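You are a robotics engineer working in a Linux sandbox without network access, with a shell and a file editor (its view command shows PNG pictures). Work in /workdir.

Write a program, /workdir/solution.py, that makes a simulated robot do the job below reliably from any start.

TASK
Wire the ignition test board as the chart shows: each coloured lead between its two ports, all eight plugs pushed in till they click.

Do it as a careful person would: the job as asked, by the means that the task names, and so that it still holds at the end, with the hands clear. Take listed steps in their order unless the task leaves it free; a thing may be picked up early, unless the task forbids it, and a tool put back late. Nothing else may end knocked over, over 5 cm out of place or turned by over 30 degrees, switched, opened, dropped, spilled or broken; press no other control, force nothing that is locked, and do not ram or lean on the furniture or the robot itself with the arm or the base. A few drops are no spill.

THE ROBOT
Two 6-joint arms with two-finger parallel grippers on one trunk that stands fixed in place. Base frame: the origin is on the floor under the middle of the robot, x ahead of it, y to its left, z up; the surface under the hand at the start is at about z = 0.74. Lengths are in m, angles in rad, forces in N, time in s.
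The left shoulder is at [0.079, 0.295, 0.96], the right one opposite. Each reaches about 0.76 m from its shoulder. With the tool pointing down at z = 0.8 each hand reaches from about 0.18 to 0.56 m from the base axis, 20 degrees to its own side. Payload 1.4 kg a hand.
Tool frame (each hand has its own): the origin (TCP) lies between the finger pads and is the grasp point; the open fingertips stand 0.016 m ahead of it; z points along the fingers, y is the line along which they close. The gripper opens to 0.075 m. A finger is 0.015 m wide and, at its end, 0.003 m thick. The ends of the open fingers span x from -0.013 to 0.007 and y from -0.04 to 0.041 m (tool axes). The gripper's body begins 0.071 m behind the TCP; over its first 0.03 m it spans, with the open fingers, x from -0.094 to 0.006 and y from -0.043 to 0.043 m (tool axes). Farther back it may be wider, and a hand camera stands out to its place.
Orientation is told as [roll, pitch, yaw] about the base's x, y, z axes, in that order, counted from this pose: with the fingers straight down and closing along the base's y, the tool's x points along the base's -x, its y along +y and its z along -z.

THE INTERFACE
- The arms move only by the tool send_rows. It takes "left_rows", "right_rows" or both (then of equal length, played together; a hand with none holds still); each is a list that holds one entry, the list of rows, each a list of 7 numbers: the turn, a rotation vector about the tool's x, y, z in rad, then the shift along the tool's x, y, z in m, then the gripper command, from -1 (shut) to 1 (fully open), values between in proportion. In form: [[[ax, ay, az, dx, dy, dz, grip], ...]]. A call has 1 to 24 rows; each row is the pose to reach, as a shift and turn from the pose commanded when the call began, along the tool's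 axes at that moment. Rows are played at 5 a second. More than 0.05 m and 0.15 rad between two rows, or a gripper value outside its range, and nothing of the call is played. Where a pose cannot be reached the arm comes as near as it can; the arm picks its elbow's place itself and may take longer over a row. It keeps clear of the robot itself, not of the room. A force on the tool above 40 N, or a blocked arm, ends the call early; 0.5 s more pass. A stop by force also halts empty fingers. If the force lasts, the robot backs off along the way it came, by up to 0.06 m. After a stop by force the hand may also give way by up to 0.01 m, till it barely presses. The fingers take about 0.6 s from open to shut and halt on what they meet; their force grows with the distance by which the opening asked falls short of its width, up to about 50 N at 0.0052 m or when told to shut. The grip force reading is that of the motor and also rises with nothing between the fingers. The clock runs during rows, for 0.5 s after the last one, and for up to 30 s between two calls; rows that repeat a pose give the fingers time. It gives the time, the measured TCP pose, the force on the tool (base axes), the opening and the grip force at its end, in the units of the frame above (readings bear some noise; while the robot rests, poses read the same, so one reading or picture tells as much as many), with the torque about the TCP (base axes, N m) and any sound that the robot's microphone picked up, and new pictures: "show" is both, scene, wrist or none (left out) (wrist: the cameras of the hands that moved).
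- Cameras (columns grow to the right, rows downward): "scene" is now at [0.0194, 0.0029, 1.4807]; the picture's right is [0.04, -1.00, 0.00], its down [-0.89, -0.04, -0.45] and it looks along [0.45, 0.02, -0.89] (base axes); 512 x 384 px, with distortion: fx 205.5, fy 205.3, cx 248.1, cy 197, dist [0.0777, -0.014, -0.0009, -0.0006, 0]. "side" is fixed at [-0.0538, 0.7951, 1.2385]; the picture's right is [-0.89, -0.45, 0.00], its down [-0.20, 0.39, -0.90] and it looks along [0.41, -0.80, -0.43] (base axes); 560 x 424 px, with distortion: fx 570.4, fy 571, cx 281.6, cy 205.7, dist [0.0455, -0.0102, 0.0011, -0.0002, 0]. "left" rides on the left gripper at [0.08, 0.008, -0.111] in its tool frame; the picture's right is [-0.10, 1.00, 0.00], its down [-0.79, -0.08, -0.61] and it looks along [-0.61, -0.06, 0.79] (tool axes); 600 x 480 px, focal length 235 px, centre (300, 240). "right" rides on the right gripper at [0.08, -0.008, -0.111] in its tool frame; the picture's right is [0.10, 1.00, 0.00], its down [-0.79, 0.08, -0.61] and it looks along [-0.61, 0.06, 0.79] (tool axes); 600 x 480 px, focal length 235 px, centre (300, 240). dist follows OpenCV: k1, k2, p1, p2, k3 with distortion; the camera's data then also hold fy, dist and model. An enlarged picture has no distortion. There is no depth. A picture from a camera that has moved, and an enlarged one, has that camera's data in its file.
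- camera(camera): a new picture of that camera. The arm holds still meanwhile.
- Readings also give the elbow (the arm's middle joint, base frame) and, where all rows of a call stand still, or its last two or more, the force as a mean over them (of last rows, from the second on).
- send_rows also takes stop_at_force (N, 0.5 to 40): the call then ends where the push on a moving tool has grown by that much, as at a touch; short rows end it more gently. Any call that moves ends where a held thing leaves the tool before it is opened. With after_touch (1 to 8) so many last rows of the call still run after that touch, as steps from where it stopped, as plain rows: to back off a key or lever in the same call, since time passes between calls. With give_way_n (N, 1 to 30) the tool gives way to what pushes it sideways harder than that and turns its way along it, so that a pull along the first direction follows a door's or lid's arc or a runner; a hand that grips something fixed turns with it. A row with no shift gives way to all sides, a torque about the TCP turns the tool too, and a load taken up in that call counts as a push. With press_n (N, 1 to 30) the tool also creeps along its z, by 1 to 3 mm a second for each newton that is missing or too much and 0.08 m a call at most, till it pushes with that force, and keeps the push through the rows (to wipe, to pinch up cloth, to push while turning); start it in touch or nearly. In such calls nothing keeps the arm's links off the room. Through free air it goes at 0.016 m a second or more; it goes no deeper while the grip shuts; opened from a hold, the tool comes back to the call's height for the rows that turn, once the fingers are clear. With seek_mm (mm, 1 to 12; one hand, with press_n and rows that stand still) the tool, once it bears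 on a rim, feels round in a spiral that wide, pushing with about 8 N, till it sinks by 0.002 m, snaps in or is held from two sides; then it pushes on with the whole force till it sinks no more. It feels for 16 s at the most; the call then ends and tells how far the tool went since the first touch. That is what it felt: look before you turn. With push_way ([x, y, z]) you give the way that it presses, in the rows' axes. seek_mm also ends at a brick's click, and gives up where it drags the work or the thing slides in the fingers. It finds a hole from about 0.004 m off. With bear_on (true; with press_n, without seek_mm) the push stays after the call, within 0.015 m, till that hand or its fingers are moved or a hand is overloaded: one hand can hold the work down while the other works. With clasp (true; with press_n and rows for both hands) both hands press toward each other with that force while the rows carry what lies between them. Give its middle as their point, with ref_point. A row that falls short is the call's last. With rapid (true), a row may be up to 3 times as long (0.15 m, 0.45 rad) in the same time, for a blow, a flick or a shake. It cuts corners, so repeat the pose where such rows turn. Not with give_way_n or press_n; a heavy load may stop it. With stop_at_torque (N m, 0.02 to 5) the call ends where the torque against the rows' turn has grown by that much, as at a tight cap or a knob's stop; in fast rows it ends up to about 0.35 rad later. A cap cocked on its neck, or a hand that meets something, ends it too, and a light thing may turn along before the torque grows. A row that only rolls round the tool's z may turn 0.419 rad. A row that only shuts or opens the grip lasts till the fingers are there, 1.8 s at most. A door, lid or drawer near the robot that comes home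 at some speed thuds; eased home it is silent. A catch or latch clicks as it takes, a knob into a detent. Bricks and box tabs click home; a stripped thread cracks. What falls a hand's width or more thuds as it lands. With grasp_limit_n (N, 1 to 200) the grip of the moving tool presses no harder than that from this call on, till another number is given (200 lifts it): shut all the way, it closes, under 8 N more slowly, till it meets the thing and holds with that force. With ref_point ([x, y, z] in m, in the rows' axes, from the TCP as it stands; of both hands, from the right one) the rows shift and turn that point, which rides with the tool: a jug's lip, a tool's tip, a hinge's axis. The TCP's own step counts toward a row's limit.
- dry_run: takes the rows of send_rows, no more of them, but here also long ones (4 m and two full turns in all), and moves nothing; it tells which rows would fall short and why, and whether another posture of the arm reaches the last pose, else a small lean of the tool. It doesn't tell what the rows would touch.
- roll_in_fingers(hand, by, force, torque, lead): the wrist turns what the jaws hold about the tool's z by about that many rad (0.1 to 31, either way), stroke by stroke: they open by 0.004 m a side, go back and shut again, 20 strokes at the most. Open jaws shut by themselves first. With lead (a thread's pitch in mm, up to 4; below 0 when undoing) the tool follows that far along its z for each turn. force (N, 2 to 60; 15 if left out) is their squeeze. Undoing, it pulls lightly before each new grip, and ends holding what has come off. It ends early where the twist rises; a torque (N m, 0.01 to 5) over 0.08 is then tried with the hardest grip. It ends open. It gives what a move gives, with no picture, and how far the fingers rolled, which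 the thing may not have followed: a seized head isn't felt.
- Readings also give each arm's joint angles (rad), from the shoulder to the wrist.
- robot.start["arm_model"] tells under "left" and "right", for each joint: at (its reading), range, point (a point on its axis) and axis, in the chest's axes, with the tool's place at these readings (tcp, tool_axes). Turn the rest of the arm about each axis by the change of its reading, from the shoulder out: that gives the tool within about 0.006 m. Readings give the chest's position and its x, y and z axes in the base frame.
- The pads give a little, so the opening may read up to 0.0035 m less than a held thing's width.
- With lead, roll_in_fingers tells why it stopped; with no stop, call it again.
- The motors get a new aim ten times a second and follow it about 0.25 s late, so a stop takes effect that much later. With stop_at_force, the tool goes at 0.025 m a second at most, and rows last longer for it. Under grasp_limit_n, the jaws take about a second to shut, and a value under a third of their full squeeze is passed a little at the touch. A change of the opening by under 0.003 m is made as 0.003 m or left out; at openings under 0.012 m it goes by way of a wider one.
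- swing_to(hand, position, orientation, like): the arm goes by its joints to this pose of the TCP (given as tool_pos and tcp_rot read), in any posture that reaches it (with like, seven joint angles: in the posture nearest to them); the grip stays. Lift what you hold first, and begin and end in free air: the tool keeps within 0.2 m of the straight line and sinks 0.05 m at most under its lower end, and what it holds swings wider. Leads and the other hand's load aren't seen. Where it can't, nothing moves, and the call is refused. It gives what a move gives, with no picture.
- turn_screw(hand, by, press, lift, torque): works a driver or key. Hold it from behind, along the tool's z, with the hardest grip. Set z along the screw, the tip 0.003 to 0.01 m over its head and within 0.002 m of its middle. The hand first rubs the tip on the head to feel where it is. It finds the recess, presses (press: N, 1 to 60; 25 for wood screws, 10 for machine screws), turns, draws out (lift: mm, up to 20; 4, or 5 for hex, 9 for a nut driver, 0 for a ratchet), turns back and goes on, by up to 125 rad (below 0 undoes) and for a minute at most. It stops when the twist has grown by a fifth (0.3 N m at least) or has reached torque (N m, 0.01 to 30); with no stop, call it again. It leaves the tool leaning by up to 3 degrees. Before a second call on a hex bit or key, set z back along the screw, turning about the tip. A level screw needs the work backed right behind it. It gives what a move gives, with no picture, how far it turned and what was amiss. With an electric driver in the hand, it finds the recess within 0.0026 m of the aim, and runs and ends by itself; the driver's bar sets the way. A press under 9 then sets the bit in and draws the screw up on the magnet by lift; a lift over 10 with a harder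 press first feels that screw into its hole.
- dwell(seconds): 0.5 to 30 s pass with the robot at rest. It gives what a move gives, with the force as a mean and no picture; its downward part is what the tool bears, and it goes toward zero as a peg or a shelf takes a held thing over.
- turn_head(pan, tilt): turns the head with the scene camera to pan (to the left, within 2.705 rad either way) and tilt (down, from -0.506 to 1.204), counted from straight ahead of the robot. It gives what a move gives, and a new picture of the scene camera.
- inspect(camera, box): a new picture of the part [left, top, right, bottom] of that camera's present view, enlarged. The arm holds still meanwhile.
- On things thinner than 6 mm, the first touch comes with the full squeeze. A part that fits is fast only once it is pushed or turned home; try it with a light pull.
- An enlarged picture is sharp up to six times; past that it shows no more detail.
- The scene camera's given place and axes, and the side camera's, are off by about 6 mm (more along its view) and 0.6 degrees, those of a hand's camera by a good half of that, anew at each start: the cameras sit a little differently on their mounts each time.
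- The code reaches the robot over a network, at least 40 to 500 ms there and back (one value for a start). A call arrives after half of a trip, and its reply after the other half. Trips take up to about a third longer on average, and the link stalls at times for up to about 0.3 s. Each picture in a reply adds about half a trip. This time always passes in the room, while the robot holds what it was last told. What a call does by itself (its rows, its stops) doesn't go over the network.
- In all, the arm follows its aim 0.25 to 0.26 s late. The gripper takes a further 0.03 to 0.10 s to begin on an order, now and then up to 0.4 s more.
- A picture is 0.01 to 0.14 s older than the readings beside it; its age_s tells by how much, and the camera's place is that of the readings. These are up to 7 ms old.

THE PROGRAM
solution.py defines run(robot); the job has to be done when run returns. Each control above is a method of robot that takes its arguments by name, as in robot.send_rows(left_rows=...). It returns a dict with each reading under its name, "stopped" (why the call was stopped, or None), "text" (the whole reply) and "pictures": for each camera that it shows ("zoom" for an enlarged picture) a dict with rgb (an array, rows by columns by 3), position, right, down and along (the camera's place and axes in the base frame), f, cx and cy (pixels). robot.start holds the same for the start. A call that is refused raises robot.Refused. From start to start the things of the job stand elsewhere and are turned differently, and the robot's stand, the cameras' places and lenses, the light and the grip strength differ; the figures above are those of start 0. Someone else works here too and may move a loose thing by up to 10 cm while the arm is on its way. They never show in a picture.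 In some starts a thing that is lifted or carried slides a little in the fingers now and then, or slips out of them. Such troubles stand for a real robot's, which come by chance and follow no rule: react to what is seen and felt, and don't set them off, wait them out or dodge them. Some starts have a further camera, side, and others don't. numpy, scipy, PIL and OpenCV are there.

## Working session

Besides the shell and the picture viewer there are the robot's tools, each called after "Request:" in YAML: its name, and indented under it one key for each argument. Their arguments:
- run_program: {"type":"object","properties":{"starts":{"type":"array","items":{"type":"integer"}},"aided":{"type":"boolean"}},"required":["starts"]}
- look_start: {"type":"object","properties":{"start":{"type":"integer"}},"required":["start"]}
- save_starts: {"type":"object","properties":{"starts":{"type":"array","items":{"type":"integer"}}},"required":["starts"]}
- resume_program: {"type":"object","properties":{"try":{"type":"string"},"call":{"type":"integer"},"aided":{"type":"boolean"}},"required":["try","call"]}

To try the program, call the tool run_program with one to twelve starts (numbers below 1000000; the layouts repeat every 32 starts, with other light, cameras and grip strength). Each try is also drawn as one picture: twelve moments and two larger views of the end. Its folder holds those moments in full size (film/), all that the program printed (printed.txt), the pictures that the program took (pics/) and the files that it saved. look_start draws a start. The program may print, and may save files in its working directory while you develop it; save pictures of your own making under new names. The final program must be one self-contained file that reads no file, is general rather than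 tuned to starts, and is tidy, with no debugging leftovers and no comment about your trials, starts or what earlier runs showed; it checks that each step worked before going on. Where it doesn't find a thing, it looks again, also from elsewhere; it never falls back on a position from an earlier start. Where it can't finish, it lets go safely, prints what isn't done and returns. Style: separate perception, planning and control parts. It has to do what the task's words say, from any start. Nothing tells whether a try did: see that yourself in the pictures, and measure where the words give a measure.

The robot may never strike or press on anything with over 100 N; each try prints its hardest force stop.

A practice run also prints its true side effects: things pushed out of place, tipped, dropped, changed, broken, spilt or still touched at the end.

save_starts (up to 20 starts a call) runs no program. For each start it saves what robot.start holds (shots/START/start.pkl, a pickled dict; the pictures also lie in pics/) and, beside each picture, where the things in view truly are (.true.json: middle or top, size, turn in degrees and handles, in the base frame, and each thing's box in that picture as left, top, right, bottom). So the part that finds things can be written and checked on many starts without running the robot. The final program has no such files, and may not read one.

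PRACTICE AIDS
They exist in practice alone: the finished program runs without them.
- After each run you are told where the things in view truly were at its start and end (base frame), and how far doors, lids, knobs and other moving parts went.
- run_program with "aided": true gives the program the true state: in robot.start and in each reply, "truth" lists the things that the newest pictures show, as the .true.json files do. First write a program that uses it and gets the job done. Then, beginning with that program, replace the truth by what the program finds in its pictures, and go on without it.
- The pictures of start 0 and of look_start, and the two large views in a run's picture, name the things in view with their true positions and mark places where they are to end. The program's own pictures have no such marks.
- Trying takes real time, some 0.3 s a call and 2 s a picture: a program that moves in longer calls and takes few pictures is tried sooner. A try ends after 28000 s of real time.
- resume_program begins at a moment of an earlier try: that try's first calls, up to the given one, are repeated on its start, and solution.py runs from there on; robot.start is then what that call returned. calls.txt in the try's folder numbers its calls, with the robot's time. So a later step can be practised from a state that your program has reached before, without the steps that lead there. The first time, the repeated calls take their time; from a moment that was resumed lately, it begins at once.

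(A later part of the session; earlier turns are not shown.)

View /workdir/runs/040_start9/film.png

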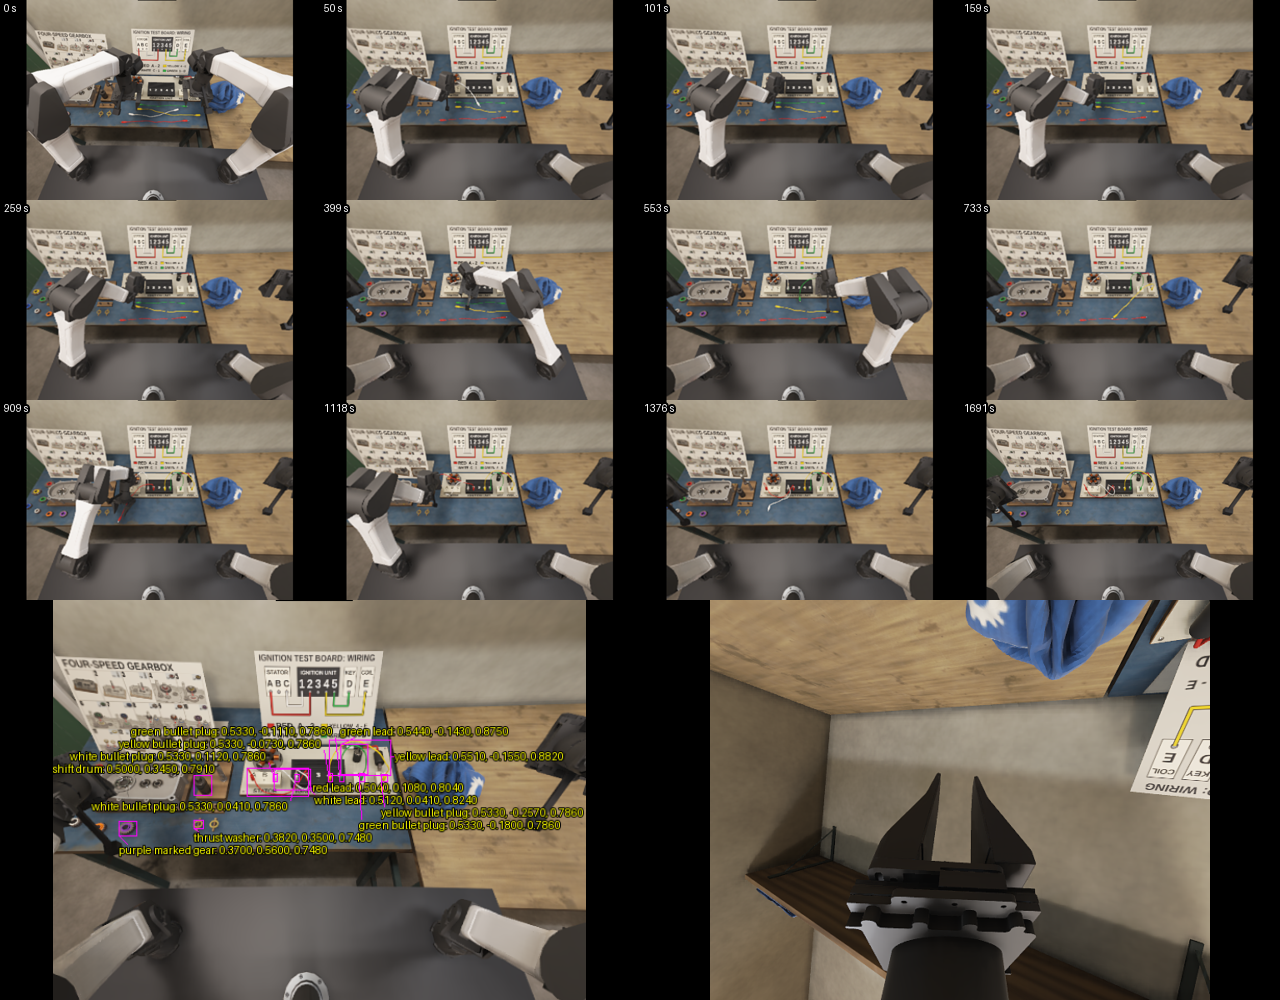

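```bash
cd /workdir; ls; ls dev src; wc -l src/*.py; cat src/a_head.py src/b_board.py
```

```text
dev
pics
runs
shots
solution.py
src
start0
dev:
base.py
build.sh
cams005.pkl
e1.py
e10.py
e2.py
e3.py
e4.py
e5.py
e6.py
e7.py
e8.py
e9.py
e_1.py
e_2.py
e_3.py
ed.py
entries.py
ev_hand.py
ev_head.py
ev_reg.py
exp1.py
exp2.py
exp3.py
exp4.py
fits.py
harness.py
kin.py
lib0.py
lib1.py
lint.py
mkset.py
model.py
out.png
p1.py
phases.py
picks.py
pics.py
plan_all.py
plug0.py
pushes.py
reg0.py
set_023.0.pkl
set_023.1.pkl
set_023.4.pkl
set_023.7.pkl
sh2.py
sheet.py
sol023.py
sol025.py
src_v1
src_v2
src_v3
sum.sh
t1.py
t10.py
t11.py
t16.py
t17.py
t2.py
t23.py
t3.py
t30.py
t31.py
t4.py
t40.py
t41.py
t5.py
t50.py
t51.py
t52.py
t53.py
t6.py
t7.py
t8.py
t9.py
tr.py
u1.py
u2.py
u3.py
vis.py

src:
a_head.py
b_board.py
c_plug.py
d_plan.py
e_arm.py
f_job.py
  148 src/a_head.py
  368 src/b_board.py
  288 src/c_plug.py
  298 src/d_plan.py
  234 src/e_arm.py
  486 src/f_job.py
 1822 total
"""Wire the ignition test board as its chart shows.

The head camera reads the chart and finds the board and the leads.  One plug at a time
is then taken under the eye of a hand camera, stood upright over its port, steered into
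the hole by the board's printing and pushed straight down till it clicks.
"""
import copy
from collections import namedtuple

import cv2
import numpy as np
from scipy.optimize import least_squares
from scipy.spatial.transform import Rotation

MM = 0.001
UP = np.array([0.0, 0.0, 1.0])
TABLE_Z = 0.74

# The board's own frame: origin in the mouth of port 3, x to its back, y to its left.
PORT_Y = {"A": 0.2234, "B": 0.1853, "C": 0.1472, "1": 0.076, "2": 0.038, "3": 0.0,
          "4": -0.038, "5": -0.076, "D": -0.145, "E": -0.222}
PORT_HEIGHT, PLATE_HEIGHT = 0.040, 0.014
PLATE_FRONT, PLATE_BACK, PLATE_SIDE, BLOCK_FRONT = -0.040, 0.178, 0.27, -0.017
LETTER_X, LABEL_X = 0.021, -0.0275

# A plug's pin, body and cable boot as (distance ahead of the body's face, radius).
PIN_LENGTH, BODY_LENGTH, BODY_RADIUS = 0.014, 0.0237, 0.006
PLUG_PARTS = [np.array(part) * MM for part in (
    [(0, 1.75), (12, 1.75), (13.4, 1.15), (14, 0.4)],
    [(-26.8, 3.7), (-25.8, 5.1), (-23.7, 6), (-0.8, 6), (0, 5.3)],
    [(-34, 2.9), (-26.8, 3.7)])]
DETENT_DEPTH, SHORTEST_LEAD = 0.010, 0.29
COLOURS = ("red", "white", "yellow", "green")

# The hand, in its tool frame.  A finger's end runs from its toe, on the camera's side, to
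# its heel.  The hand holds a plug aslant, with the pin leaning to the side of the camera,
# which so looks squarely at the plug.
TOE, HEEL = np.array([0.005, 0.0, 0.016]), np.array([-0.009, 0.0, 0.018])
GRIP_POINT = np.array([-0.0017, 0.0, 0.0158])
GRIP_BEHIND_FACE, FACE_BEYOND_TOE, AXIS_WITHIN_HEEL = 0.017, 0.0113, 0.0059
USUAL_LEAN, LEAST_LEAN = np.radians([33, 20])
FULL_OPENING, ROOMY_OPENING, NARROW_OPENING = 0.075, 0.026, 0.021
PLATFORM_FRONT, PLATFORM_TOP = 0.172, 0.905
MOST_ROWS = 24
JOINT_STIFFNESS = np.array([80.0, 80.0, 80.0, 10.0, 10.0, 10.0])


class Setback(Exception):
    """A step did not work out; the job may try it again."""


# ======================================================================================
# Geometry
# ======================================================================================

def unit(v):
    v = np.asarray(v, float)
    return v / np.maximum(np.linalg.norm(v, axis=-1, keepdims=True), 1e-12)


def turn(rotation_vector):
    return cv2.Rodrigues(np.array(rotation_vector, float))[0]


def turn_vector(rotation):
    return Rotation.from_matrix(rotation).as_rotvec()


def pose(rotation, position):
    result = np.eye(4)
    result[:3, :3], result[:3, 3] = rotation, position
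    return result


def inverse(frame):
    return pose(frame[:3, :3].T, -frame[:3, :3].T @ frame[:3, 3])


def apply(frame, points):
    return np.asarray(points, float) @ frame[:3, :3].T + frame[:3, 3]


def shifted(frame, shift):
    return pose(frame[:3, :3], frame[:3, 3] + shift)


def twist(change, pivot):
    """The motion that turns by change[:3] about the pivot and shifts by change[3:]."""
    rotation = turn(change[:3])
    return pose(rotation, pivot + change[3:6] - rotation @ pivot)


def across(axis):
    """Two unit vectors square to the axis and to each other."""
    first = unit(np.cross(axis, np.eye(3)[np.argmin(np.abs(axis))]))
    return first, np.cross(axis, first)


def grid(xs, ys, z=0.0):
    x, y = np.meshgrid(xs, ys, indexing="ij")
    return np.stack([x, y, np.full_like(x, z)], -1)


def ramp(value, low, high):
    return np.clip((value - low) / (high - low), 0, 1)


class Plug(namedtuple("Plug", "face axis")):
    """Where a plug's body ends and its pin begins, and the way the pin points."""

    def at(self, ahead):
        return self.face + ahead * self.axis

    @property
    def tip(self):
        return self.at(PIN_LENGTH)

    @property
    def middle(self):
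        return self.at(-BODY_LENGTH / 2)

    @property
    def grip(self):
        return self.at(-GRIP_BEHIND_FACE)

    @property
    def lean(self):
        """Of a plug in the tool frame: how far its pin leans from the tool's x to its z."""
        return np.arctan2(self.axis[2], self.axis[0])

    @property
    def camera_side(self):
        """Of a plug in the tool frame: the way square to it on which the camera stands."""
        return unit(np.cross([0, 1, 0], self.axis))

    def moved(self, frame):
        return Plug(apply(frame, self.face), self.axis @ frame[:3, :3].T)


def hold_at(lean):
    """A plug in the tool frame, held as far out as it must and as deep as the table allows."""
    axis, side = np.array([[np.cos(lean), 0, np.sin(lean)], [np.sin(lean), 0, -np.cos(lean)]])
    return Plug(axis * (TOE @ axis + FACE_BEYOND_TOE) + side * (min(HEEL @ side, TOE @ side) + AXIS_WITHIN_HEEL), axis)


USUAL_HOLD = hold_at(USUAL_LEAN)


# ======================================================================================
# Perception
# ======================================================================================

class View:
    """A picture and the camera that took it."""

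    def __init__(self, picture):
        axes = np.c_[picture["right"], picture["down"], picture["along"]]
        self.pose = pose(Rotation.from_matrix(axes).as_matrix(), picture["position"])
        self.rgb = np.asarray(picture["rgb"], np.float32)
        self.grey = self.rgb.mean(-1)
        self.size = np.array(self.grey.shape[::-1])
        self.focal = np.array([picture["f"], picture.get("fy") or picture["f"]], float)
        self.centre = np.array([picture["cx"], picture["cy"]], float)
        self.distortion = picture.get("dist")
        self._tints = {}

    @property
    def eye(self):
        return self.pose[:3, 3]

    def moved(self, frame):
        view = copy.copy(self)
        view.pose = frame @ self.pose
        return view

    def tint(self, colour):
        if colour not in self._tints:
            self._tints[colour] = colour_map(self.rgb, colour)
        return self._tints[colour]

    def depth(self, points):
        return (points - self.eye) @ self.pose[:3, 2]

    def pixels_per_metre(self, point):
        return self.focal[0] / max(self.depth(point), 0.03)

    def project(self, points):
        local = (points - self.eye) @ self.pose[:3, :3]
        flat = local[..., :2] / np.maximum(local[..., 2:], 1e-3)
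        if self.distortion is not None:
            k1, k2, p1, p2, k3 = self.distortion
            x, y = flat[..., :1], flat[..., 1:]
            r2 = np.minimum(x * x + y * y, 4.0)
            flat = flat * (1 + r2 * (k1 + r2 * (k2 + r2 * k3))) + np.concatenate(
                [2 * p1 * x * y + p2 * (r2 + 2 * x * x), p1 * (r2 + 2 * y * y) + 2 * p2 * x * y], -1)
        return flat * self.focal + self.centre

    def ray(self, pixel):
        return unit(self.pose[:3, :3] @ np.r_[(pixel - self.centre) / self.focal, 1.0])

    def on_level(self, pixel, z):
        ray = self.ray(pixel)
        return self.eye + ray * (z - self.eye[2]) / ray[2]

    def border(self, point):
        """How many pixels inside the picture a point shows."""
        pixel = self.project(point)
        return min(*pixel, *(self.size - pixel))

    def sample(self, image, points, quality=cv2.INTER_LINEAR):
        """The image's values at a two-dimensional array of points; zero outside it."""
        pixels = np.clip(self.project(points) - 0.5, -9, 9999).astype(np.float32)
        return cv2.remap(image, pixels[..., 0], pixels[..., 1], quality)

    def box(self, points, most=6.0):
        """The part of the picture to enlarge so that it shows all these points."""
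        pixels = self.project(np.reshape(points, (-1, 3)))
        low, high = pixels.min(0), pixels.max(0)
        size = self.size * np.clip(((high - low) / self.size).max(), 1 / most, 1)
        corner = np.clip((low + high - size) / 2, 0, self.size - size)
        return [float(v) for v in (*corner, *(corner + size))]


def best_index(scores):
    return np.array(np.unravel_index(np.argmax(scores), scores.shape))


def summit(scores):
    """The best score's place as (column, row), between pixels; None at the edge."""
    row, col = best_index(scores)
    if not (0 < row < scores.shape[0] - 1 and 0 < col < scores.shape[1] - 1):
        return None
    w = scores[row - 1:row + 2, col - 1:col + 2].astype(float)
    mixed = (w[2, 2] + w[0, 0] - w[0, 2] - w[2, 0]) / 4
    curve = np.array([[w[1, 2] + w[1, 0] - 2 * w[1, 1], mixed],
                      [mixed, w[2, 1] + w[0, 1] - 2 * w[1, 1]]])
    if np.linalg.det(curve) <= 0:
        return None
    slope = np.array([w[1, 2] - w[1, 0], w[2, 1] - w[0, 1]]) / 2
    return np.array([col, row]) - np.clip(np.linalg.solve(curve, slope), -1, 1)


# ---- The board -----------------------------------------------------------------------

def board_frame(x, y, yaw):
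    return pose(turn(yaw * UP), [x, y, TABLE_Z + PORT_HEIGHT])


def spot_board(view):
    """The board's rough frame, from its black unit on its pale plate; None if unseen."""
    step = 4 * MM
    xs, ys = np.arange(0.15, 0.95, step), np.arange(-0.7, 0.7, step)
    local = grid(np.arange(-0.085, 0.17, step), np.arange(-0.26, 0.26, step))
    model = np.where(local[..., 0] < PLATE_FRONT - 0.008, 0.4, 1.0).astype(np.float32)
    model[(np.abs(local[..., 0] - 0.038) < 0.057) & (np.abs(local[..., 1]) < 0.094)] = 0
    best_score, best = 0.6, None
    for yaw in np.radians(np.arange(-30, 31, 3)):
        plan = grid(xs, ys, TABLE_Z + PORT_HEIGHT - 0.01) @ turn(yaw * UP).T
        scores = cv2.matchTemplate(view.sample(view.grey, plan), model, cv2.TM_CCOEFF_NORMED)
        if scores.max() > best_score:
            origin = plan[tuple(best_index(scores))] - turn(yaw * UP) @ local[0, 0]
            best_score, best = scores.max(), board_frame(*origin[:2], yaw)
    return best


def hole_scores(view, frame, name, reach, step):
    """How much each place round a port's nominal one looks like its open hole."""
    radius = np.linalg.norm(grid(*[np.arange(-12, 13) * step] * 2), axis=-1)
    model = ramp(radius, 1.5 * MM, 2.6 * MM)
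    if name.isdigit():
        model = model * (1 - ramp(radius, 2.6 * MM, 3.7 * MM))
    offsets = np.arange(-reach - 12, reach + 13) * step
    image = view.sample(view.grey, apply(frame, grid(offsets, PORT_Y[name] + offsets)), cv2.INTER_CUBIC)
    return cv2.matchTemplate(image, model.astype(np.float32), cv2.TM_CCOEFF_NORMED)


def clearest(views, point):
    return max(views, key=lambda view: view.border(point))


def find_holes(views, frame):
    """For each port whose hole is seen, the view that shows it and its pixel there."""
    step, reach, slack = 0.5 * MM, 70, 20
    owner = {name: clearest(views, apply(frame, [0, y, 0])) for name, y in PORT_Y.items()}
    scores = {name: hole_scores(owner[name], frame, name, reach, step) for name in PORT_Y}
    spread = {name: cv2.dilate(s, np.ones((7, 19))) for name, s in scores.items()}
    options = []
    for slant in np.radians(np.arange(-2.4, 2.5, 0.6)):
        skew = {name: int(round(slant * y / step)) for name, y in PORT_Y.items()}
        total = sum(np.roll(spread[name], -skew[name], 0) for name in PORT_Y)[slack:-slack, slack:-slack]
        options.append((total.max(), best_index(total) + slack, skew))
    _, (row, col), skew = max(options, key=lambda option: option[0])
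    holes = {}
    for name, y in PORT_Y.items():
        top, left = max(row + skew[name] - 7, 0), col - 13
        window = scores[name][top:top + 15, left:left + 27]
        peak = summit(window)
        if peak is not None and window.max() > 0.6:
            offset = (peak[::-1] + (top, left) - reach) * step
            holes[name] = owner[name], owner[name].project(apply(frame, [offset[0], y + offset[1], 0]))
    return holes


Landmark = namedtuple("Landmark", "middle corners image")


class Board:
    """The test board: its place, its ports and the look of its printing."""

    def __init__(self, views, rough):
        holes = find_holes(views, rough)
        if len(holes) < len(PORT_Y):
            raise Setback("the board's ports were not all seen")
        eye = views[0].eye

        def misfit(x):
            error, frame = twist(x[3:], eye), board_frame(*x[:3])
            misses = [view.moved(error).project(apply(frame, [0, PORT_Y[name], 0])) - pixel
                      for name, (view, pixel) in holes.items()]
            return np.r_[np.ravel(misses) / 0.4, x[3:6] / 0.008, x[6:] / 0.007]

        fit = least_squares(misfit, np.r_[rough[:2, 3], turn_vector(rough[:3, :3])[2], np.zeros(6)])
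        if np.abs(fit.fun).max() > 5:
            raise Setback("the board's ports do not line up")
        self.frame = board_frame(*fit.x[:3])
        self.scene_error = twist(fit.x[3:], eye)
        self.top = self.frame[2, 3]
        self.seated = set()
        self.ports = {name: view.moved(self.scene_error).on_level(pixel, self.top)
                      for name, (view, pixel) in holes.items()}
        views = [view.moved(self.scene_error) for view in views]
        patches = [(0, y, 0, 0.008, 0.010) for y in PORT_Y.values()]
        patches += [(LETTER_X, y, 0, 0.0115, 0.014) for y in PORT_Y.values()]
        labels = [self._landmark(views, LABEL_X, y, PLATE_HEIGHT - PORT_HEIGHT, 0.0095, 0.012)
                  for y in np.linspace(-0.256, 0.256, 39)]
        ink = np.array([label.image[12:-12, 30:-30].std(1).mean() for label in labels])
        self.landmarks = [self._landmark(views, *patch) for patch in patches]
        self.landmarks += [label for label, amount in zip(labels, ink) if amount > 0.2 * ink.max()]

    def _landmark(self, views, x, y, z, half_x, half_y):
        xs, ys = (np.linspace(-half, half, int(half / (0.15 * MM))) for half in (half_x, half_y))
        points = self.point(grid(x + xs, y + ys, z))
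        view = clearest(views, self.point([x, y, z]))
        return Landmark(self.point([x, y, z]), points[[0, 0, -1, -1], [0, -1, -1, 0]],
                        view.sample(view.grey, points, cv2.INTER_CUBIC))

    def point(self, local):
        return apply(self.frame, local)

    def local(self, points):
        return apply(inverse(self.frame), points)

    def port_holding(self, plug):
        """The port in which this plug stands, or None."""
        for name, hole in self.ports.items():
            if plug.axis[2] < -0.95 and plug.tip[2] < self.top and np.linalg.norm((plug.tip - hole)[:2]) < 0.007:
                return name
        return None

    def ground(self, points, margin=0.0):
        """The height of the table, the plate or the port blocks under, or this near, these points."""
        x, y, _ = np.moveaxis(self.local(points), -1, 0)
        on_plate = (x > PLATE_FRONT - margin) & (x < PLATE_BACK) & (np.abs(y) < PLATE_SIDE + margin)
        blocks = (np.abs(y) < 0.094 + margin) & (x < 0.093)
        for port_y in PORT_Y.values():
            blocks = blocks | ((np.abs(y - port_y) < 0.021 + margin) & (x < 0.034))
        return TABLE_Z + np.where(blocks & (x > BLOCK_FRONT - margin), PORT_HEIGHT, on_plate * PLATE_HEIGHT)


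def landmark_scores(view, landmark, reach):
    """Correlation of a landmark with the view, for shifts up to reach; None if unseen."""
    corners = view.project(landmark.corners) - 0.5
    if view.depth(landmark.corners).min() < 0.04 or cv2.contourArea(corners.astype(np.float32)) < 50:
        return None
    low, high = np.floor(corners.min(0)).astype(int), np.ceil(corners.max(0)).astype(int) + 1
    first, last = np.maximum(low - reach, 0), np.minimum(high + reach, view.size)
    if (last - first < high - low + 2).any():
        return None
    rows, cols = landmark.image.shape
    warp = cv2.getPerspectiveTransform(
        np.float32([[0, 0], [cols - 1, 0], [cols - 1, rows - 1], [0, rows - 1]]),
        np.float32((corners - low + 0.5) * 3 - 0.5))
    size = tuple(int(v) for v in high - low)
    model, inside = (
        cv2.resize(cv2.warpPerspective(image, warp, (3 * size[0], 3 * size[1]), borderMode=mode),
                   size, interpolation=cv2.INTER_AREA)
        for image, mode in ((landmark.image, cv2.BORDER_REPLICATE),
                            (np.ones_like(landmark.image), cv2.BORDER_CONSTANT)))
    inside = (inside > 0.9).astype(np.float32)
    count = inside.sum()
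    if count < 30:
        return None
    model = (model - (model * inside).sum() / count) * inside
    image = view.grey[first[1]:last[1], first[0]:last[0]]
    image = image - image.mean()
    total, squares = (cv2.matchTemplate(v, inside, cv2.TM_CCORR) for v in (image, image * image))
    contrast = np.sqrt(np.maximum(squares - total ** 2 / count, 0) + 9 * count)
    found = cv2.matchTemplate(image, model / np.linalg.norm(model), cv2.TM_CCORR) / contrast
    scores = np.zeros((2 * reach + 1, 2 * reach + 1), np.float32)
    left, top = first - low + reach
    scores[top:top + found.shape[0], left:left + found.shape[1]] = found
    return scores


def common_shift(view, board, reach):
    """The small turn of the camera that best brings the landmarks onto the picture."""
    maps = [landmark_scores(view, landmark, reach) for landmark in board.landmarks]
    votes = [cv2.dilate(ramp(m, 0.55, 1), np.ones((13, 13))) for m in maps if m is not None]
    if not votes:
        return np.zeros(3)
    down, right = (best_index(cv2.GaussianBlur(sum(votes), (0, 0), 3)) - reach) / view.focal[0]
    return view.pose[:3, :3] @ np.array([down, -right, 0]) * 0.8


def register(view, board, rough):
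    """The motion that puts a hand camera where the board shows it to be, or None."""
    change = np.zeros(6)
    if rough:
        change[:3] = common_shift(view, board, 56)
    stages = [(22, 4.0), (12, 2.0)] * rough + [(9, 1.2), (4, 0.6), (3, 0.4)]
    for reach, spread in stages:
        placed, points, pixels = view.moved(twist(change, view.eye)), [], []
        for landmark in board.landmarks:
            scores = landmark_scores(placed, landmark, reach)
            peak = None if scores is None or scores.max() < 0.65 else summit(scores)
            if peak is not None:
                points.append(landmark.middle)
                pixels.append(placed.project(landmark.middle) + peak - reach)
        if len(points) < 4:
            return None
        points, pixels = np.array(points), np.array(pixels)

        def misses(x):
            return view.moved(twist(x, view.eye)).project(points) - pixels

        for scale in (3 * spread, 1.5 * spread, spread):
            weights = 1 / scale / (1 + (misses(change) ** 2).sum(1, keepdims=True) / (2 * scale) ** 2)
            change = least_squares(
                lambda x: np.r_[(misses(x) * weights).ravel(), x[:3] / 0.06, x[3:] / 0.012],
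                change, method="lm").x
    agreeing = (np.linalg.norm(misses(change), axis=1) < 1.0).sum()
    if agreeing < max(5, 0.6 * len(points)) or np.linalg.norm(change[3:]) > 0.05:
        return None
    return twist(change, view.eye)


# ---- Colours and the chart -----------------------------------------------------------

def colour_map(rgb, colour):
    """From 0 to 1, how much each pixel looks like a lead of this colour."""
    r, g, b = np.moveaxis(cv2.GaussianBlur(rgb, (0, 0), 0.7), -1, 0)
    if colour == "red":
        return ramp((r - np.maximum(g, b)) / (r + 20), 0.2, 0.42) * ramp((g - b) / (r + 20), 0.3, 0.18)
    if colour == "green":
        return ramp((g - np.maximum(r, b)) / (g + 20), 0.04, 0.2)
    if colour == "yellow":
        return ramp((np.minimum(r, g) - b) / (g + 20), 0.3, 0.52) * ramp(g / (r + 1), 0.6, 0.72)
    mat = (b > 1.2 * r) & (b > g) & (b > 35)
    level = np.median(g[mat]) if mat.mean() > 0.03 else 0.5 * np.percentile(g, 95)
    least, most = np.minimum(np.minimum(r, g), b), np.maximum(np.maximum(r, g), b)
    return ramp(least / level, 1.1, 1.55) * ramp(least / (most + 1), 0.62, 0.76)


def square_chart(view):
    """The wiring diagram seen square on, with its black box at a fixed place."""
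    light = view.rgb.max(-1)
    dark = (light < 0.48 * np.percentile(light, 85)).astype(np.uint8)
    solid = cv2.morphologyEx(cv2.morphologyEx(dark, cv2.MORPH_OPEN, np.ones((3, 3))),
                             cv2.MORPH_CLOSE, np.ones((5, 5)))
    for outline in cv2.findContours(solid, cv2.RETR_LIST, cv2.CHAIN_APPROX_NONE)[0]:
        hull = cv2.convexHull(outline)[:, 0]
        left, top, width, height = cv2.boundingRect(hull)
        if min(left, top, *(view.size - (left + width, top + height))) < 3:
            continue
        if width < view.size[0] / 8 or not 1.1 < width / height < 2.6:
            continue
        corners = [hull[np.argmax(hull @ way)] for way in ([-1, -1], [1, -1], [1, 1], [-1, 1])]
        warp = cv2.getPerspectiveTransform(np.float32(corners),
                                           np.float32([[220, 0], [420, 0], [420, 150], [220, 150]]))
        yield cv2.warpPerspective(view.rgb, warp, (640, 200), flags=cv2.INTER_CUBIC)


def port_columns(chart):
    """The columns of the diagram's large port letters, from left to right."""
    grey = chart.mean(-1)
    ink = grey < 0.55 * np.percentile(grey, 80)
    ink[:, 224:416] = ~ink[:, 224:416]
    ink[:, 212:224] = ink[:, 416:426] = False
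    strokes = cv2.morphologyEx(ink[48:120].astype(np.uint8), cv2.MORPH_OPEN, np.ones((3, 3)))
    _, _, stats, _ = cv2.connectedComponentsWithStats(strokes)
    columns = np.sort([left + width // 2 for left, top, width, height, _ in stats[1:]
                       if top > 0 and top + height < 72 and height > 25 and 12 < width < 45])
    return [*columns[columns < 220][-3:], *columns[(columns > 220) & (columns < 420)], *columns[columns > 420][:2]]


def wire_colour(strip):
    """The colour of the drawn wire that runs down through this strip, or None."""
    for colour in ("red", "yellow", "green"):
        if colour_map(strip, colour).mean() > 0.08:
            return colour
    shade = strip.mean((0, 2))
    return "white" if shade.min() < 0.85 * np.median(shade) else None


def read_chart(view):
    """For each wired port, the colour that the chart gives it."""
    for chart in square_chart(view):
        columns = port_columns(chart)
        if len(columns) == len(PORT_Y):
            wires = {name: wire_colour(chart[162:182, max(col - 17, 0):col + 18])
                     for name, col in zip(PORT_Y, columns)}
            if all(list(wires.values()).count(colour) == 2 for colour in COLOURS):
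                return {name: colour for name, colour in wires.items() if colour}
    raise Setback("the chart could not be read")
```

```bash
cd /workdir; cat src/c_plug.py
```

```text
# ---- Plugs ---------------------------------------------------------------------------

# Probes round a plug's outline, in mm: ahead of its face, to the side, and beyond the
# rim that shows when it is seen aslant.  Those inside should bear its colour.
PROBES_INSIDE = np.array(
    [(s, t, 0) for s in (-1.5, -6, -12, -18, -22.5) for t in (-4.8, -2.4, 0, 2.4, 4.8)]
    + [(-1.2, t, 4.5) for t in (-2.5, 2.5)] + [(s, 0, 0) for s in (-27, -30, -33, -36, -39, -42)])
PROBES_OUTSIDE = np.array(
    [(s, t, 0) for s in (-2, -7, -12, -17, -22) for t in (-7.3, 7.3)]
    + [(s, t, 5.5) for s in (1.4, 4) for t in (-3.5, 3.5)] + [(s, 0, 6) for s in (17, 20)]
    + [(s, t, -3) for s in (-29, -35) for t in (-5.5, 5.5)])
PLAN_STEP = 0.7 * MM


def pointing(heading, dip):
    return np.stack([np.cos(dip) * np.cos(heading), np.cos(dip) * np.sin(heading), -np.sin(dip)], -1)


def resting_height(dip):
    """The height of a plug's middle when it lies on its body or leans on its pin."""
    half = BODY_LENGTH / 2
    return np.maximum(BODY_RADIUS * np.cos(dip) + half * np.abs(np.sin(dip)), (half + PIN_LENGTH) * np.sin(dip))


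def colour_scores(view, tint, middles, axes):
    """How well plugs with these middles and axes cover the coloured pixels, up to 1."""
    rays = unit(middles - view.eye)
    sideways = unit(np.cross(axes, rays))
    beyond = np.cross(rays, sideways) * np.abs((axes * rays).sum(1, keepdims=True))
    ways = np.stack([axes, sideways, beyond], 1) * MM
    faces = (middles + axes * BODY_LENGTH / 2)[:, None]
    inside, outside = (view.sample(tint, faces + probes @ ways).mean(1)
                       for probes in (PROBES_INSIDE, PROBES_OUTSIDE))
    return inside - outside


def match_colour(view, colour, middle, spread, distance_cost, headings, dips):
    """The plug near this middle that best explains the coloured pixels, and its score.

    spread holds the uncertainty across and along the line of sight; distance_cost(middles,
    dips) tells what speaks against a place.
    """
    tint = cv2.GaussianBlur(view.tint(colour), (0, 0), max(0.5, 0.6 * MM * view.pixels_per_metre(middle)))
    ray = unit(middle - view.eye)
    ways = np.array([*across(ray), ray])

    def rate(trials):
        middles = middle + trials[:, :3] @ ways
        scores = colour_scores(view, tint, middles, pointing(trials[:, 3], trials[:, 4]))
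        return scores - distance_cost(middles, trials[:, 4]) - 0.2 * ramp(-trials[:, 4], 0.05, 0.5)

    random = np.random.default_rng(0)
    trials = np.c_[random.normal(size=(4000, 3)) * (spread[0], spread[0], spread[1]),
                   random.uniform(*headings, 4000), random.uniform(*dips, 4000)]
    jitter = np.array([1.5 * MM, 1.5 * MM, spread[1] / 2, 0.15, 0.2])
    for _ in range(12):
        elite = trials[np.argsort(-rate(trials))[:25]]
        trials = np.r_[elite, np.repeat(elite, 16, 0) + random.normal(size=(400, 5)) * jitter]
        jitter *= 0.8
    best = elite[:1]
    axis = pointing(*best[0, 3:])
    return Plug(middle + best[0, :3] @ ways + axis * BODY_LENGTH / 2, axis), rate(best)[0]


def thick_spots(mask):
    """The cells in the middle of each blob that is about as thick as a plug's body."""
    depth = cv2.distanceTransform(mask, cv2.DIST_L2, 5) * PLAN_STEP
    count, labels, stats, middles = cv2.connectedComponentsWithStats((depth > 3.9 * MM).astype(np.uint8))
    return [np.round(middles[k, ::-1]).astype(int) for k in range(1, count)
            if 4 < stats[k, cv2.CC_STAT_AREA] and depth[labels == k].max() < 11 * MM]


Sighting = namedtuple("Sighting", "plug score strand crowding")


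def find_plugs(views, board, colour, plan, usual_dip, dip_spread):
    """The plugs of a colour that lie within this plan of the table, the likeliest first.

    Their pins are expected to dip by about usual_dip.  Plugs joined by a stretch of cable
    that nothing covers have the same strand.
    """
    mask = (np.max([view.sample(view.tint(colour), plan) for view in views], 0) > 0.5).astype(np.uint8)
    if colour == "white":
        mask[board.ground(plan) > TABLE_Z] = 0
    strands = cv2.connectedComponents(mask)[1]

    def lift(middles, dips):
        return middles[..., 2] - board.ground(middles) - resting_height(dips)

    def afloat(middles, dips):
        return 0.05 * np.log1p((lift(middles, dips) / 0.004) ** 2) + 0.024 * np.abs(dips - usual_dip) / dip_spread

    def doubts(plug):
        dip = np.arcsin(-plug.axis[2])
        return np.array([lift(plug.middle, dip) / 0.004, (dip - usual_dip) / dip_spread])

    sightings = []
    for cell in thick_spots(mask):
        spot = plan[tuple(cell)]
        view = clearest(views, spot)
        middle = view.on_level(view.project(spot), board.ground(spot) + 0.011)
        plug, score = match_colour(view, colour, middle, (1.5 * MM, 6 * MM), afloat, (-np.pi, np.pi), (-0.1, 1.3))
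        if score > 0.45:
            plug = best_outline(view, plug, doubts, (3.0, 2.0, 1.2, 0.7))[0]
            sightings.append(Sighting(plug, score, strands[tuple(cell)], crowding(views, plug, colour)))
    sightings.sort(key=lambda s: -s.score)
    return [s for k, s in enumerate(sightings)
            if all(np.linalg.norm(s.plug.middle - t.plug.middle) > 0.03 for t in sightings[:k])]


def plug_outline(view, plug, held):
    """Points on the plug's outline in this view, their normals in the picture and weights."""
    angles = np.linspace(0, 2 * np.pi, 72, endpoint=False)[:, None]
    first, second = across(plug.axis)
    ring = np.cos(angles) * first + np.sin(angles) * second
    hulls = []
    for part in PLUG_PARTS:
        points = (plug.at(part[:, :1])[:, None] + part[:, 1, None, None] * ring).reshape(-1, 3)
        pixels = view.project(points).astype(np.float32)
        order = cv2.convexHull(pixels, clockwise=False, returnPoints=False)[:, 0]
        hulls.append((points[np.r_[order, order[0]]], pixels[np.r_[order, order[0]]]))
    gap = max(0.7 * MM * view.pixels_per_metre(plug.face), 1.0)
    outline = []
    for k, (points, pixels) in enumerate(hulls):
        length = np.r_[0, np.cumsum(np.linalg.norm(np.diff(pixels, axis=0), axis=1))]
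        stations = np.arange(0, length[-1], gap)

        def along(values, ahead=0.0):
            return np.stack([np.interp((stations + ahead) % length[-1], length, v) for v in values.T], -1)

        free = np.ones(len(stations), bool)
        for _, other in hulls[:k] + hulls[k + 1:]:
            free &= [cv2.pointPolygonTest(other, (float(u), float(v)), True) < -gap / 2 for u, v in along(pixels)]
        normals = unit(along(pixels, 0.3 * gap) - along(pixels, -0.3 * gap)) @ [[0, -1], [1, 0]]
        outline.append((along(points)[free], normals[free], np.full(free.sum(), 0.6 if k == 0 else 1.0)))
    points, normals, weights = (np.concatenate(values) for values in zip(*outline))
    if held:
        offsets = points - plug.face
        aside = np.abs(offsets @ unit(np.cross(plug.axis, plug.face - view.eye)))
        weights = weights * ((offsets @ plug.axis > -6 * MM) | (aside < 4.2 * MM))
    return points[weights > 0], normals[weights > 0], weights[weights > 0]


def nearest_edges(image, pixels, normals, reach):
    """Along each normal, the offset of the clearest edge within reach, and its contrast."""
    offsets = np.arange(-reach - 1, reach + 1.01, 0.5)
    probes = (pixels[:, None] + offsets[:, None] * normals[:, None] - 0.5).astype(np.float32)
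    values = cv2.remap(image, probes[..., 0], probes[..., 1], cv2.INTER_LINEAR, borderMode=cv2.BORDER_REPLICATE)
    contrast, offsets = np.linalg.norm(values[:, 2:] - values[:, :-2], axis=-1), offsets[1:-1]
    before, here, after = contrast[:, :-2], contrast[:, 1:-1], contrast[:, 2:]
    merit = here * np.exp(-0.5 * (offsets[1:-1] / reach) ** 2) * (here >= before) * (here >= after)
    best = np.arange(len(pixels)), merit.argmax(1)
    bend = np.minimum(before[best] - 2 * here[best] + after[best], -1e-6)
    between = np.clip(0.5 * (before[best] - after[best]) / bend, -1, 1)
    return offsets[1:-1][best[1]] + 0.5 * between, here[best] * (merit[best] > 0)


def match_edges(view, plug, doubts, held=False, reaches=(2.0, 1.2, 0.7, 0.4, 0.3)):
    """Fit the plug's outline to the picture's edges; also gives the share that lies on one.

    doubts(plug) tells, in standard deviations, how far a fit is from what else is known.
    """
    image = cv2.GaussianBlur(view.rgb, (0, 0), 0.9)
    for reach in reaches:
        start, scale = plug, view.pixels_per_metre(plug.face) * MM
        points, normals, weights = plug_outline(view, start, held)
        pixels = view.project(points)
        offsets, contrast = nearest_edges(image, pixels, normals, max(reach * scale, 2.0))
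        edges = pixels + offsets[:, None] * normals
        weights = weights * ramp(contrast, 2.5, 12) * ((pixels > 3) & (pixels < view.size - 3)).all(1)
        ways, floor = np.array(across(start.axis)), 0.08 + 0.3 / scale

        def motion(x):
            return twist(np.r_[x[:2] @ ways, x[2:]], start.face)

        def misses(x):
            return ((view.project(apply(motion(x), points)) - edges) * normals).sum(1) / scale

        def misfit(x, trust):
            return np.r_[misses(x) * trust, doubts(start.moved(motion(x)))]

        change = np.zeros(5)
        for k in range(6):
            spread = max(reach / 2 / 1.5 ** k, floor)
            trust = weights / (1 + (misses(change) / spread) ** 2) / (2 * spread)
            now = misfit(change, trust)
            slopes = np.stack([(misfit(change + h, trust) - now) / 1e-6 for h in np.eye(5) * 1e-6], 1)
            change = change - np.linalg.lstsq(slopes, now, rcond=None)[0]
        plug = start.moved(motion(change))
    return plug, np.mean(ramp(weights, 0.05, 0.3) / (1 + (misses(change) / (1.5 * floor)) ** 2))


def best_outline(view, rough, doubts, reaches=(2.0, 1.2, 0.7, 0.4, 0.3)):
    """The best fit of a plug's outline, and its share on edges.

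    A plug that points toward the camera looks much like one that points away, so several
    slants along the line of sight are tried.
    """
    ray = unit(rough.middle - view.eye)
    square, fits = unit(rough.axis - ray * (rough.axis @ ray)), []
    for slant in (-0.75, -0.4, -0.13, 0.13, 0.4, 0.75, 1.05):
        axis = square * np.cos(slant) + ray * np.sin(slant)
        fits.append(match_edges(view, Plug(rough.middle + axis * BODY_LENGTH / 2, axis), doubts, False, reaches))
    return max(fits, key=lambda fit: fit[1] - 0.03 * np.log1p(doubts(fit[0]) ** 2).sum())


def measure_plug(view, colour, guess, spread, slack):
    """The plug near a guess in a hand camera's enlarged picture, or None.

    spread is the guess's uncertainty across and along the line of sight, slack in angle.
    """
    ray = unit(guess.middle - view.eye)
    heading, dip = np.arctan2(guess.axis[1], guess.axis[0]), np.arcsin(-guess.axis[2])
    swing = min(slack / max(np.cos(dip), 0.1), np.pi)

    def astray(middles, _):
        return 0.03 * np.log1p(((middles - guess.middle) @ ray / spread[1]) ** 2)

    def doubts(plug):
        return np.r_[(plug.middle - guess.middle) @ ray / spread[1], (plug.axis - guess.axis) / slack,
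                     (plug.middle - guess.middle) / 0.05]

    found, score = match_colour(view, colour, guess.middle, spread, astray,
                                (heading - swing, heading + swing), (dip - slack, dip + slack))
    plug, share = best_outline(view, found if score > 0.35 else guess, doubts)
    return plug if share > 0.52 else None


def measure_held(view, guess):
    """The plug between the fingers and the share of its outline found, all in the tool frame."""
    def doubts(plug):
        return np.r_[plug.grip[1] / 0.001, plug.axis[1] / 0.03,
                     (plug.grip - guess.grip) / 0.003, (plug.axis - guess.axis) / 0.12]

    best = match_edges(view, guess, doubts, True, (1.0, 0.6, 0.4, 0.3))
    for slide, swivel in ((0, 0), (3, 0), (-3, 0), (0, 0.25), (0, -0.25), (6, 0), (-6, 0), (9, 0)):
        if best[1] > 0.66:
            break
        start = guess.moved(twist(np.r_[0, swivel, 0, slide * MM * guess.axis], guess.grip))
        best = max(best, match_edges(view, start, doubts, True), key=lambda fit: fit[1])
    return best


def crowding(views, plug, colour):
    """From 0 to 1, how far other leads lie where the fingers would come down by this plug."""
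    sideways = unit(np.cross(UP, plug.axis))
    zone = grid(np.arange(-45, -10) * MM, np.r_[-17:-6, 7:18] * MM)[..., :2] @ [plug.axis, sideways] + plug.face
    clearance = zone[..., 2] - AXIS_WITHIN_HEEL - TABLE_Z
    zone[..., 2] = TABLE_Z + 0.003
    view = clearest(views, plug.face)
    others = np.max([view.sample(view.tint(other), zone) for other in COLOURS if other != colour], 0)
    return ramp(np.mean(others * (clearance < 0.005)), 0.01, 0.08)


def stands_in(view, colour, face):
    """Whether a plug of this colour stands upright with its face at this point."""
    aside = unit(np.cross(UP, face - view.eye))
    body = grid(np.arange(2, 22) * MM, np.arange(-3, 4) * MM)[..., :2] @ [UP, aside] + face
    if colour != "white":
        return view.sample(view.tint(colour), body).mean() > 0.65
    return match_edges(view, Plug(face, -UP), lambda plug: np.r_[
        (plug.face - face) / [0.0005, 0.0005, 0.001], (plug.axis + UP) / 0.02], reaches=(0.7, 0.4))[1] > 0.37


# ---- The hand's own fingers ----------------------------------------------------------

def toes(opening):
    return TOE + np.outer([-1, 1], [0, opening / 2 + 1.2 * MM, 0])


def measure_fingers(view, opening):
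    """How far the open fingers' toes are from where the camera should see them, or None."""
    tips, seen = toes(opening), []
    window = grid(*[np.arange(-100, 101) * 0.1 * MM] * 2)[..., :2] @ [-USUAL_HOLD.axis, [0, 1, 0]]
    for tip in tips:
        image = cv2.GaussianBlur(view.sample(view.grey, tip + window), (0, 0), 1.5)
        back, finger = np.median(image[:10]), np.percentile(image[-20:], 10)
        _, labels = cv2.connectedComponents((image < (back + finger) / 2).astype(np.uint8))
        if back < finger + 25 or not labels[-1].any():
            return None
        rows, cols = np.nonzero(labels == np.bincount(labels[-1][labels[-1] > 0]).argmax())
        if not 10 < rows.min() < 185:
            return None
        seen.append(view.project(tip + window[rows.min(), int(round(cols[rows < rows.min() + 10].mean()))]))
    fit = least_squares(lambda x: (view.project(tips + x) - seen).ravel(), np.zeros(3))
    return fit.x if np.abs(fit.fun).max() < 5 and np.linalg.norm(fit.x) < 0.014 else None
```

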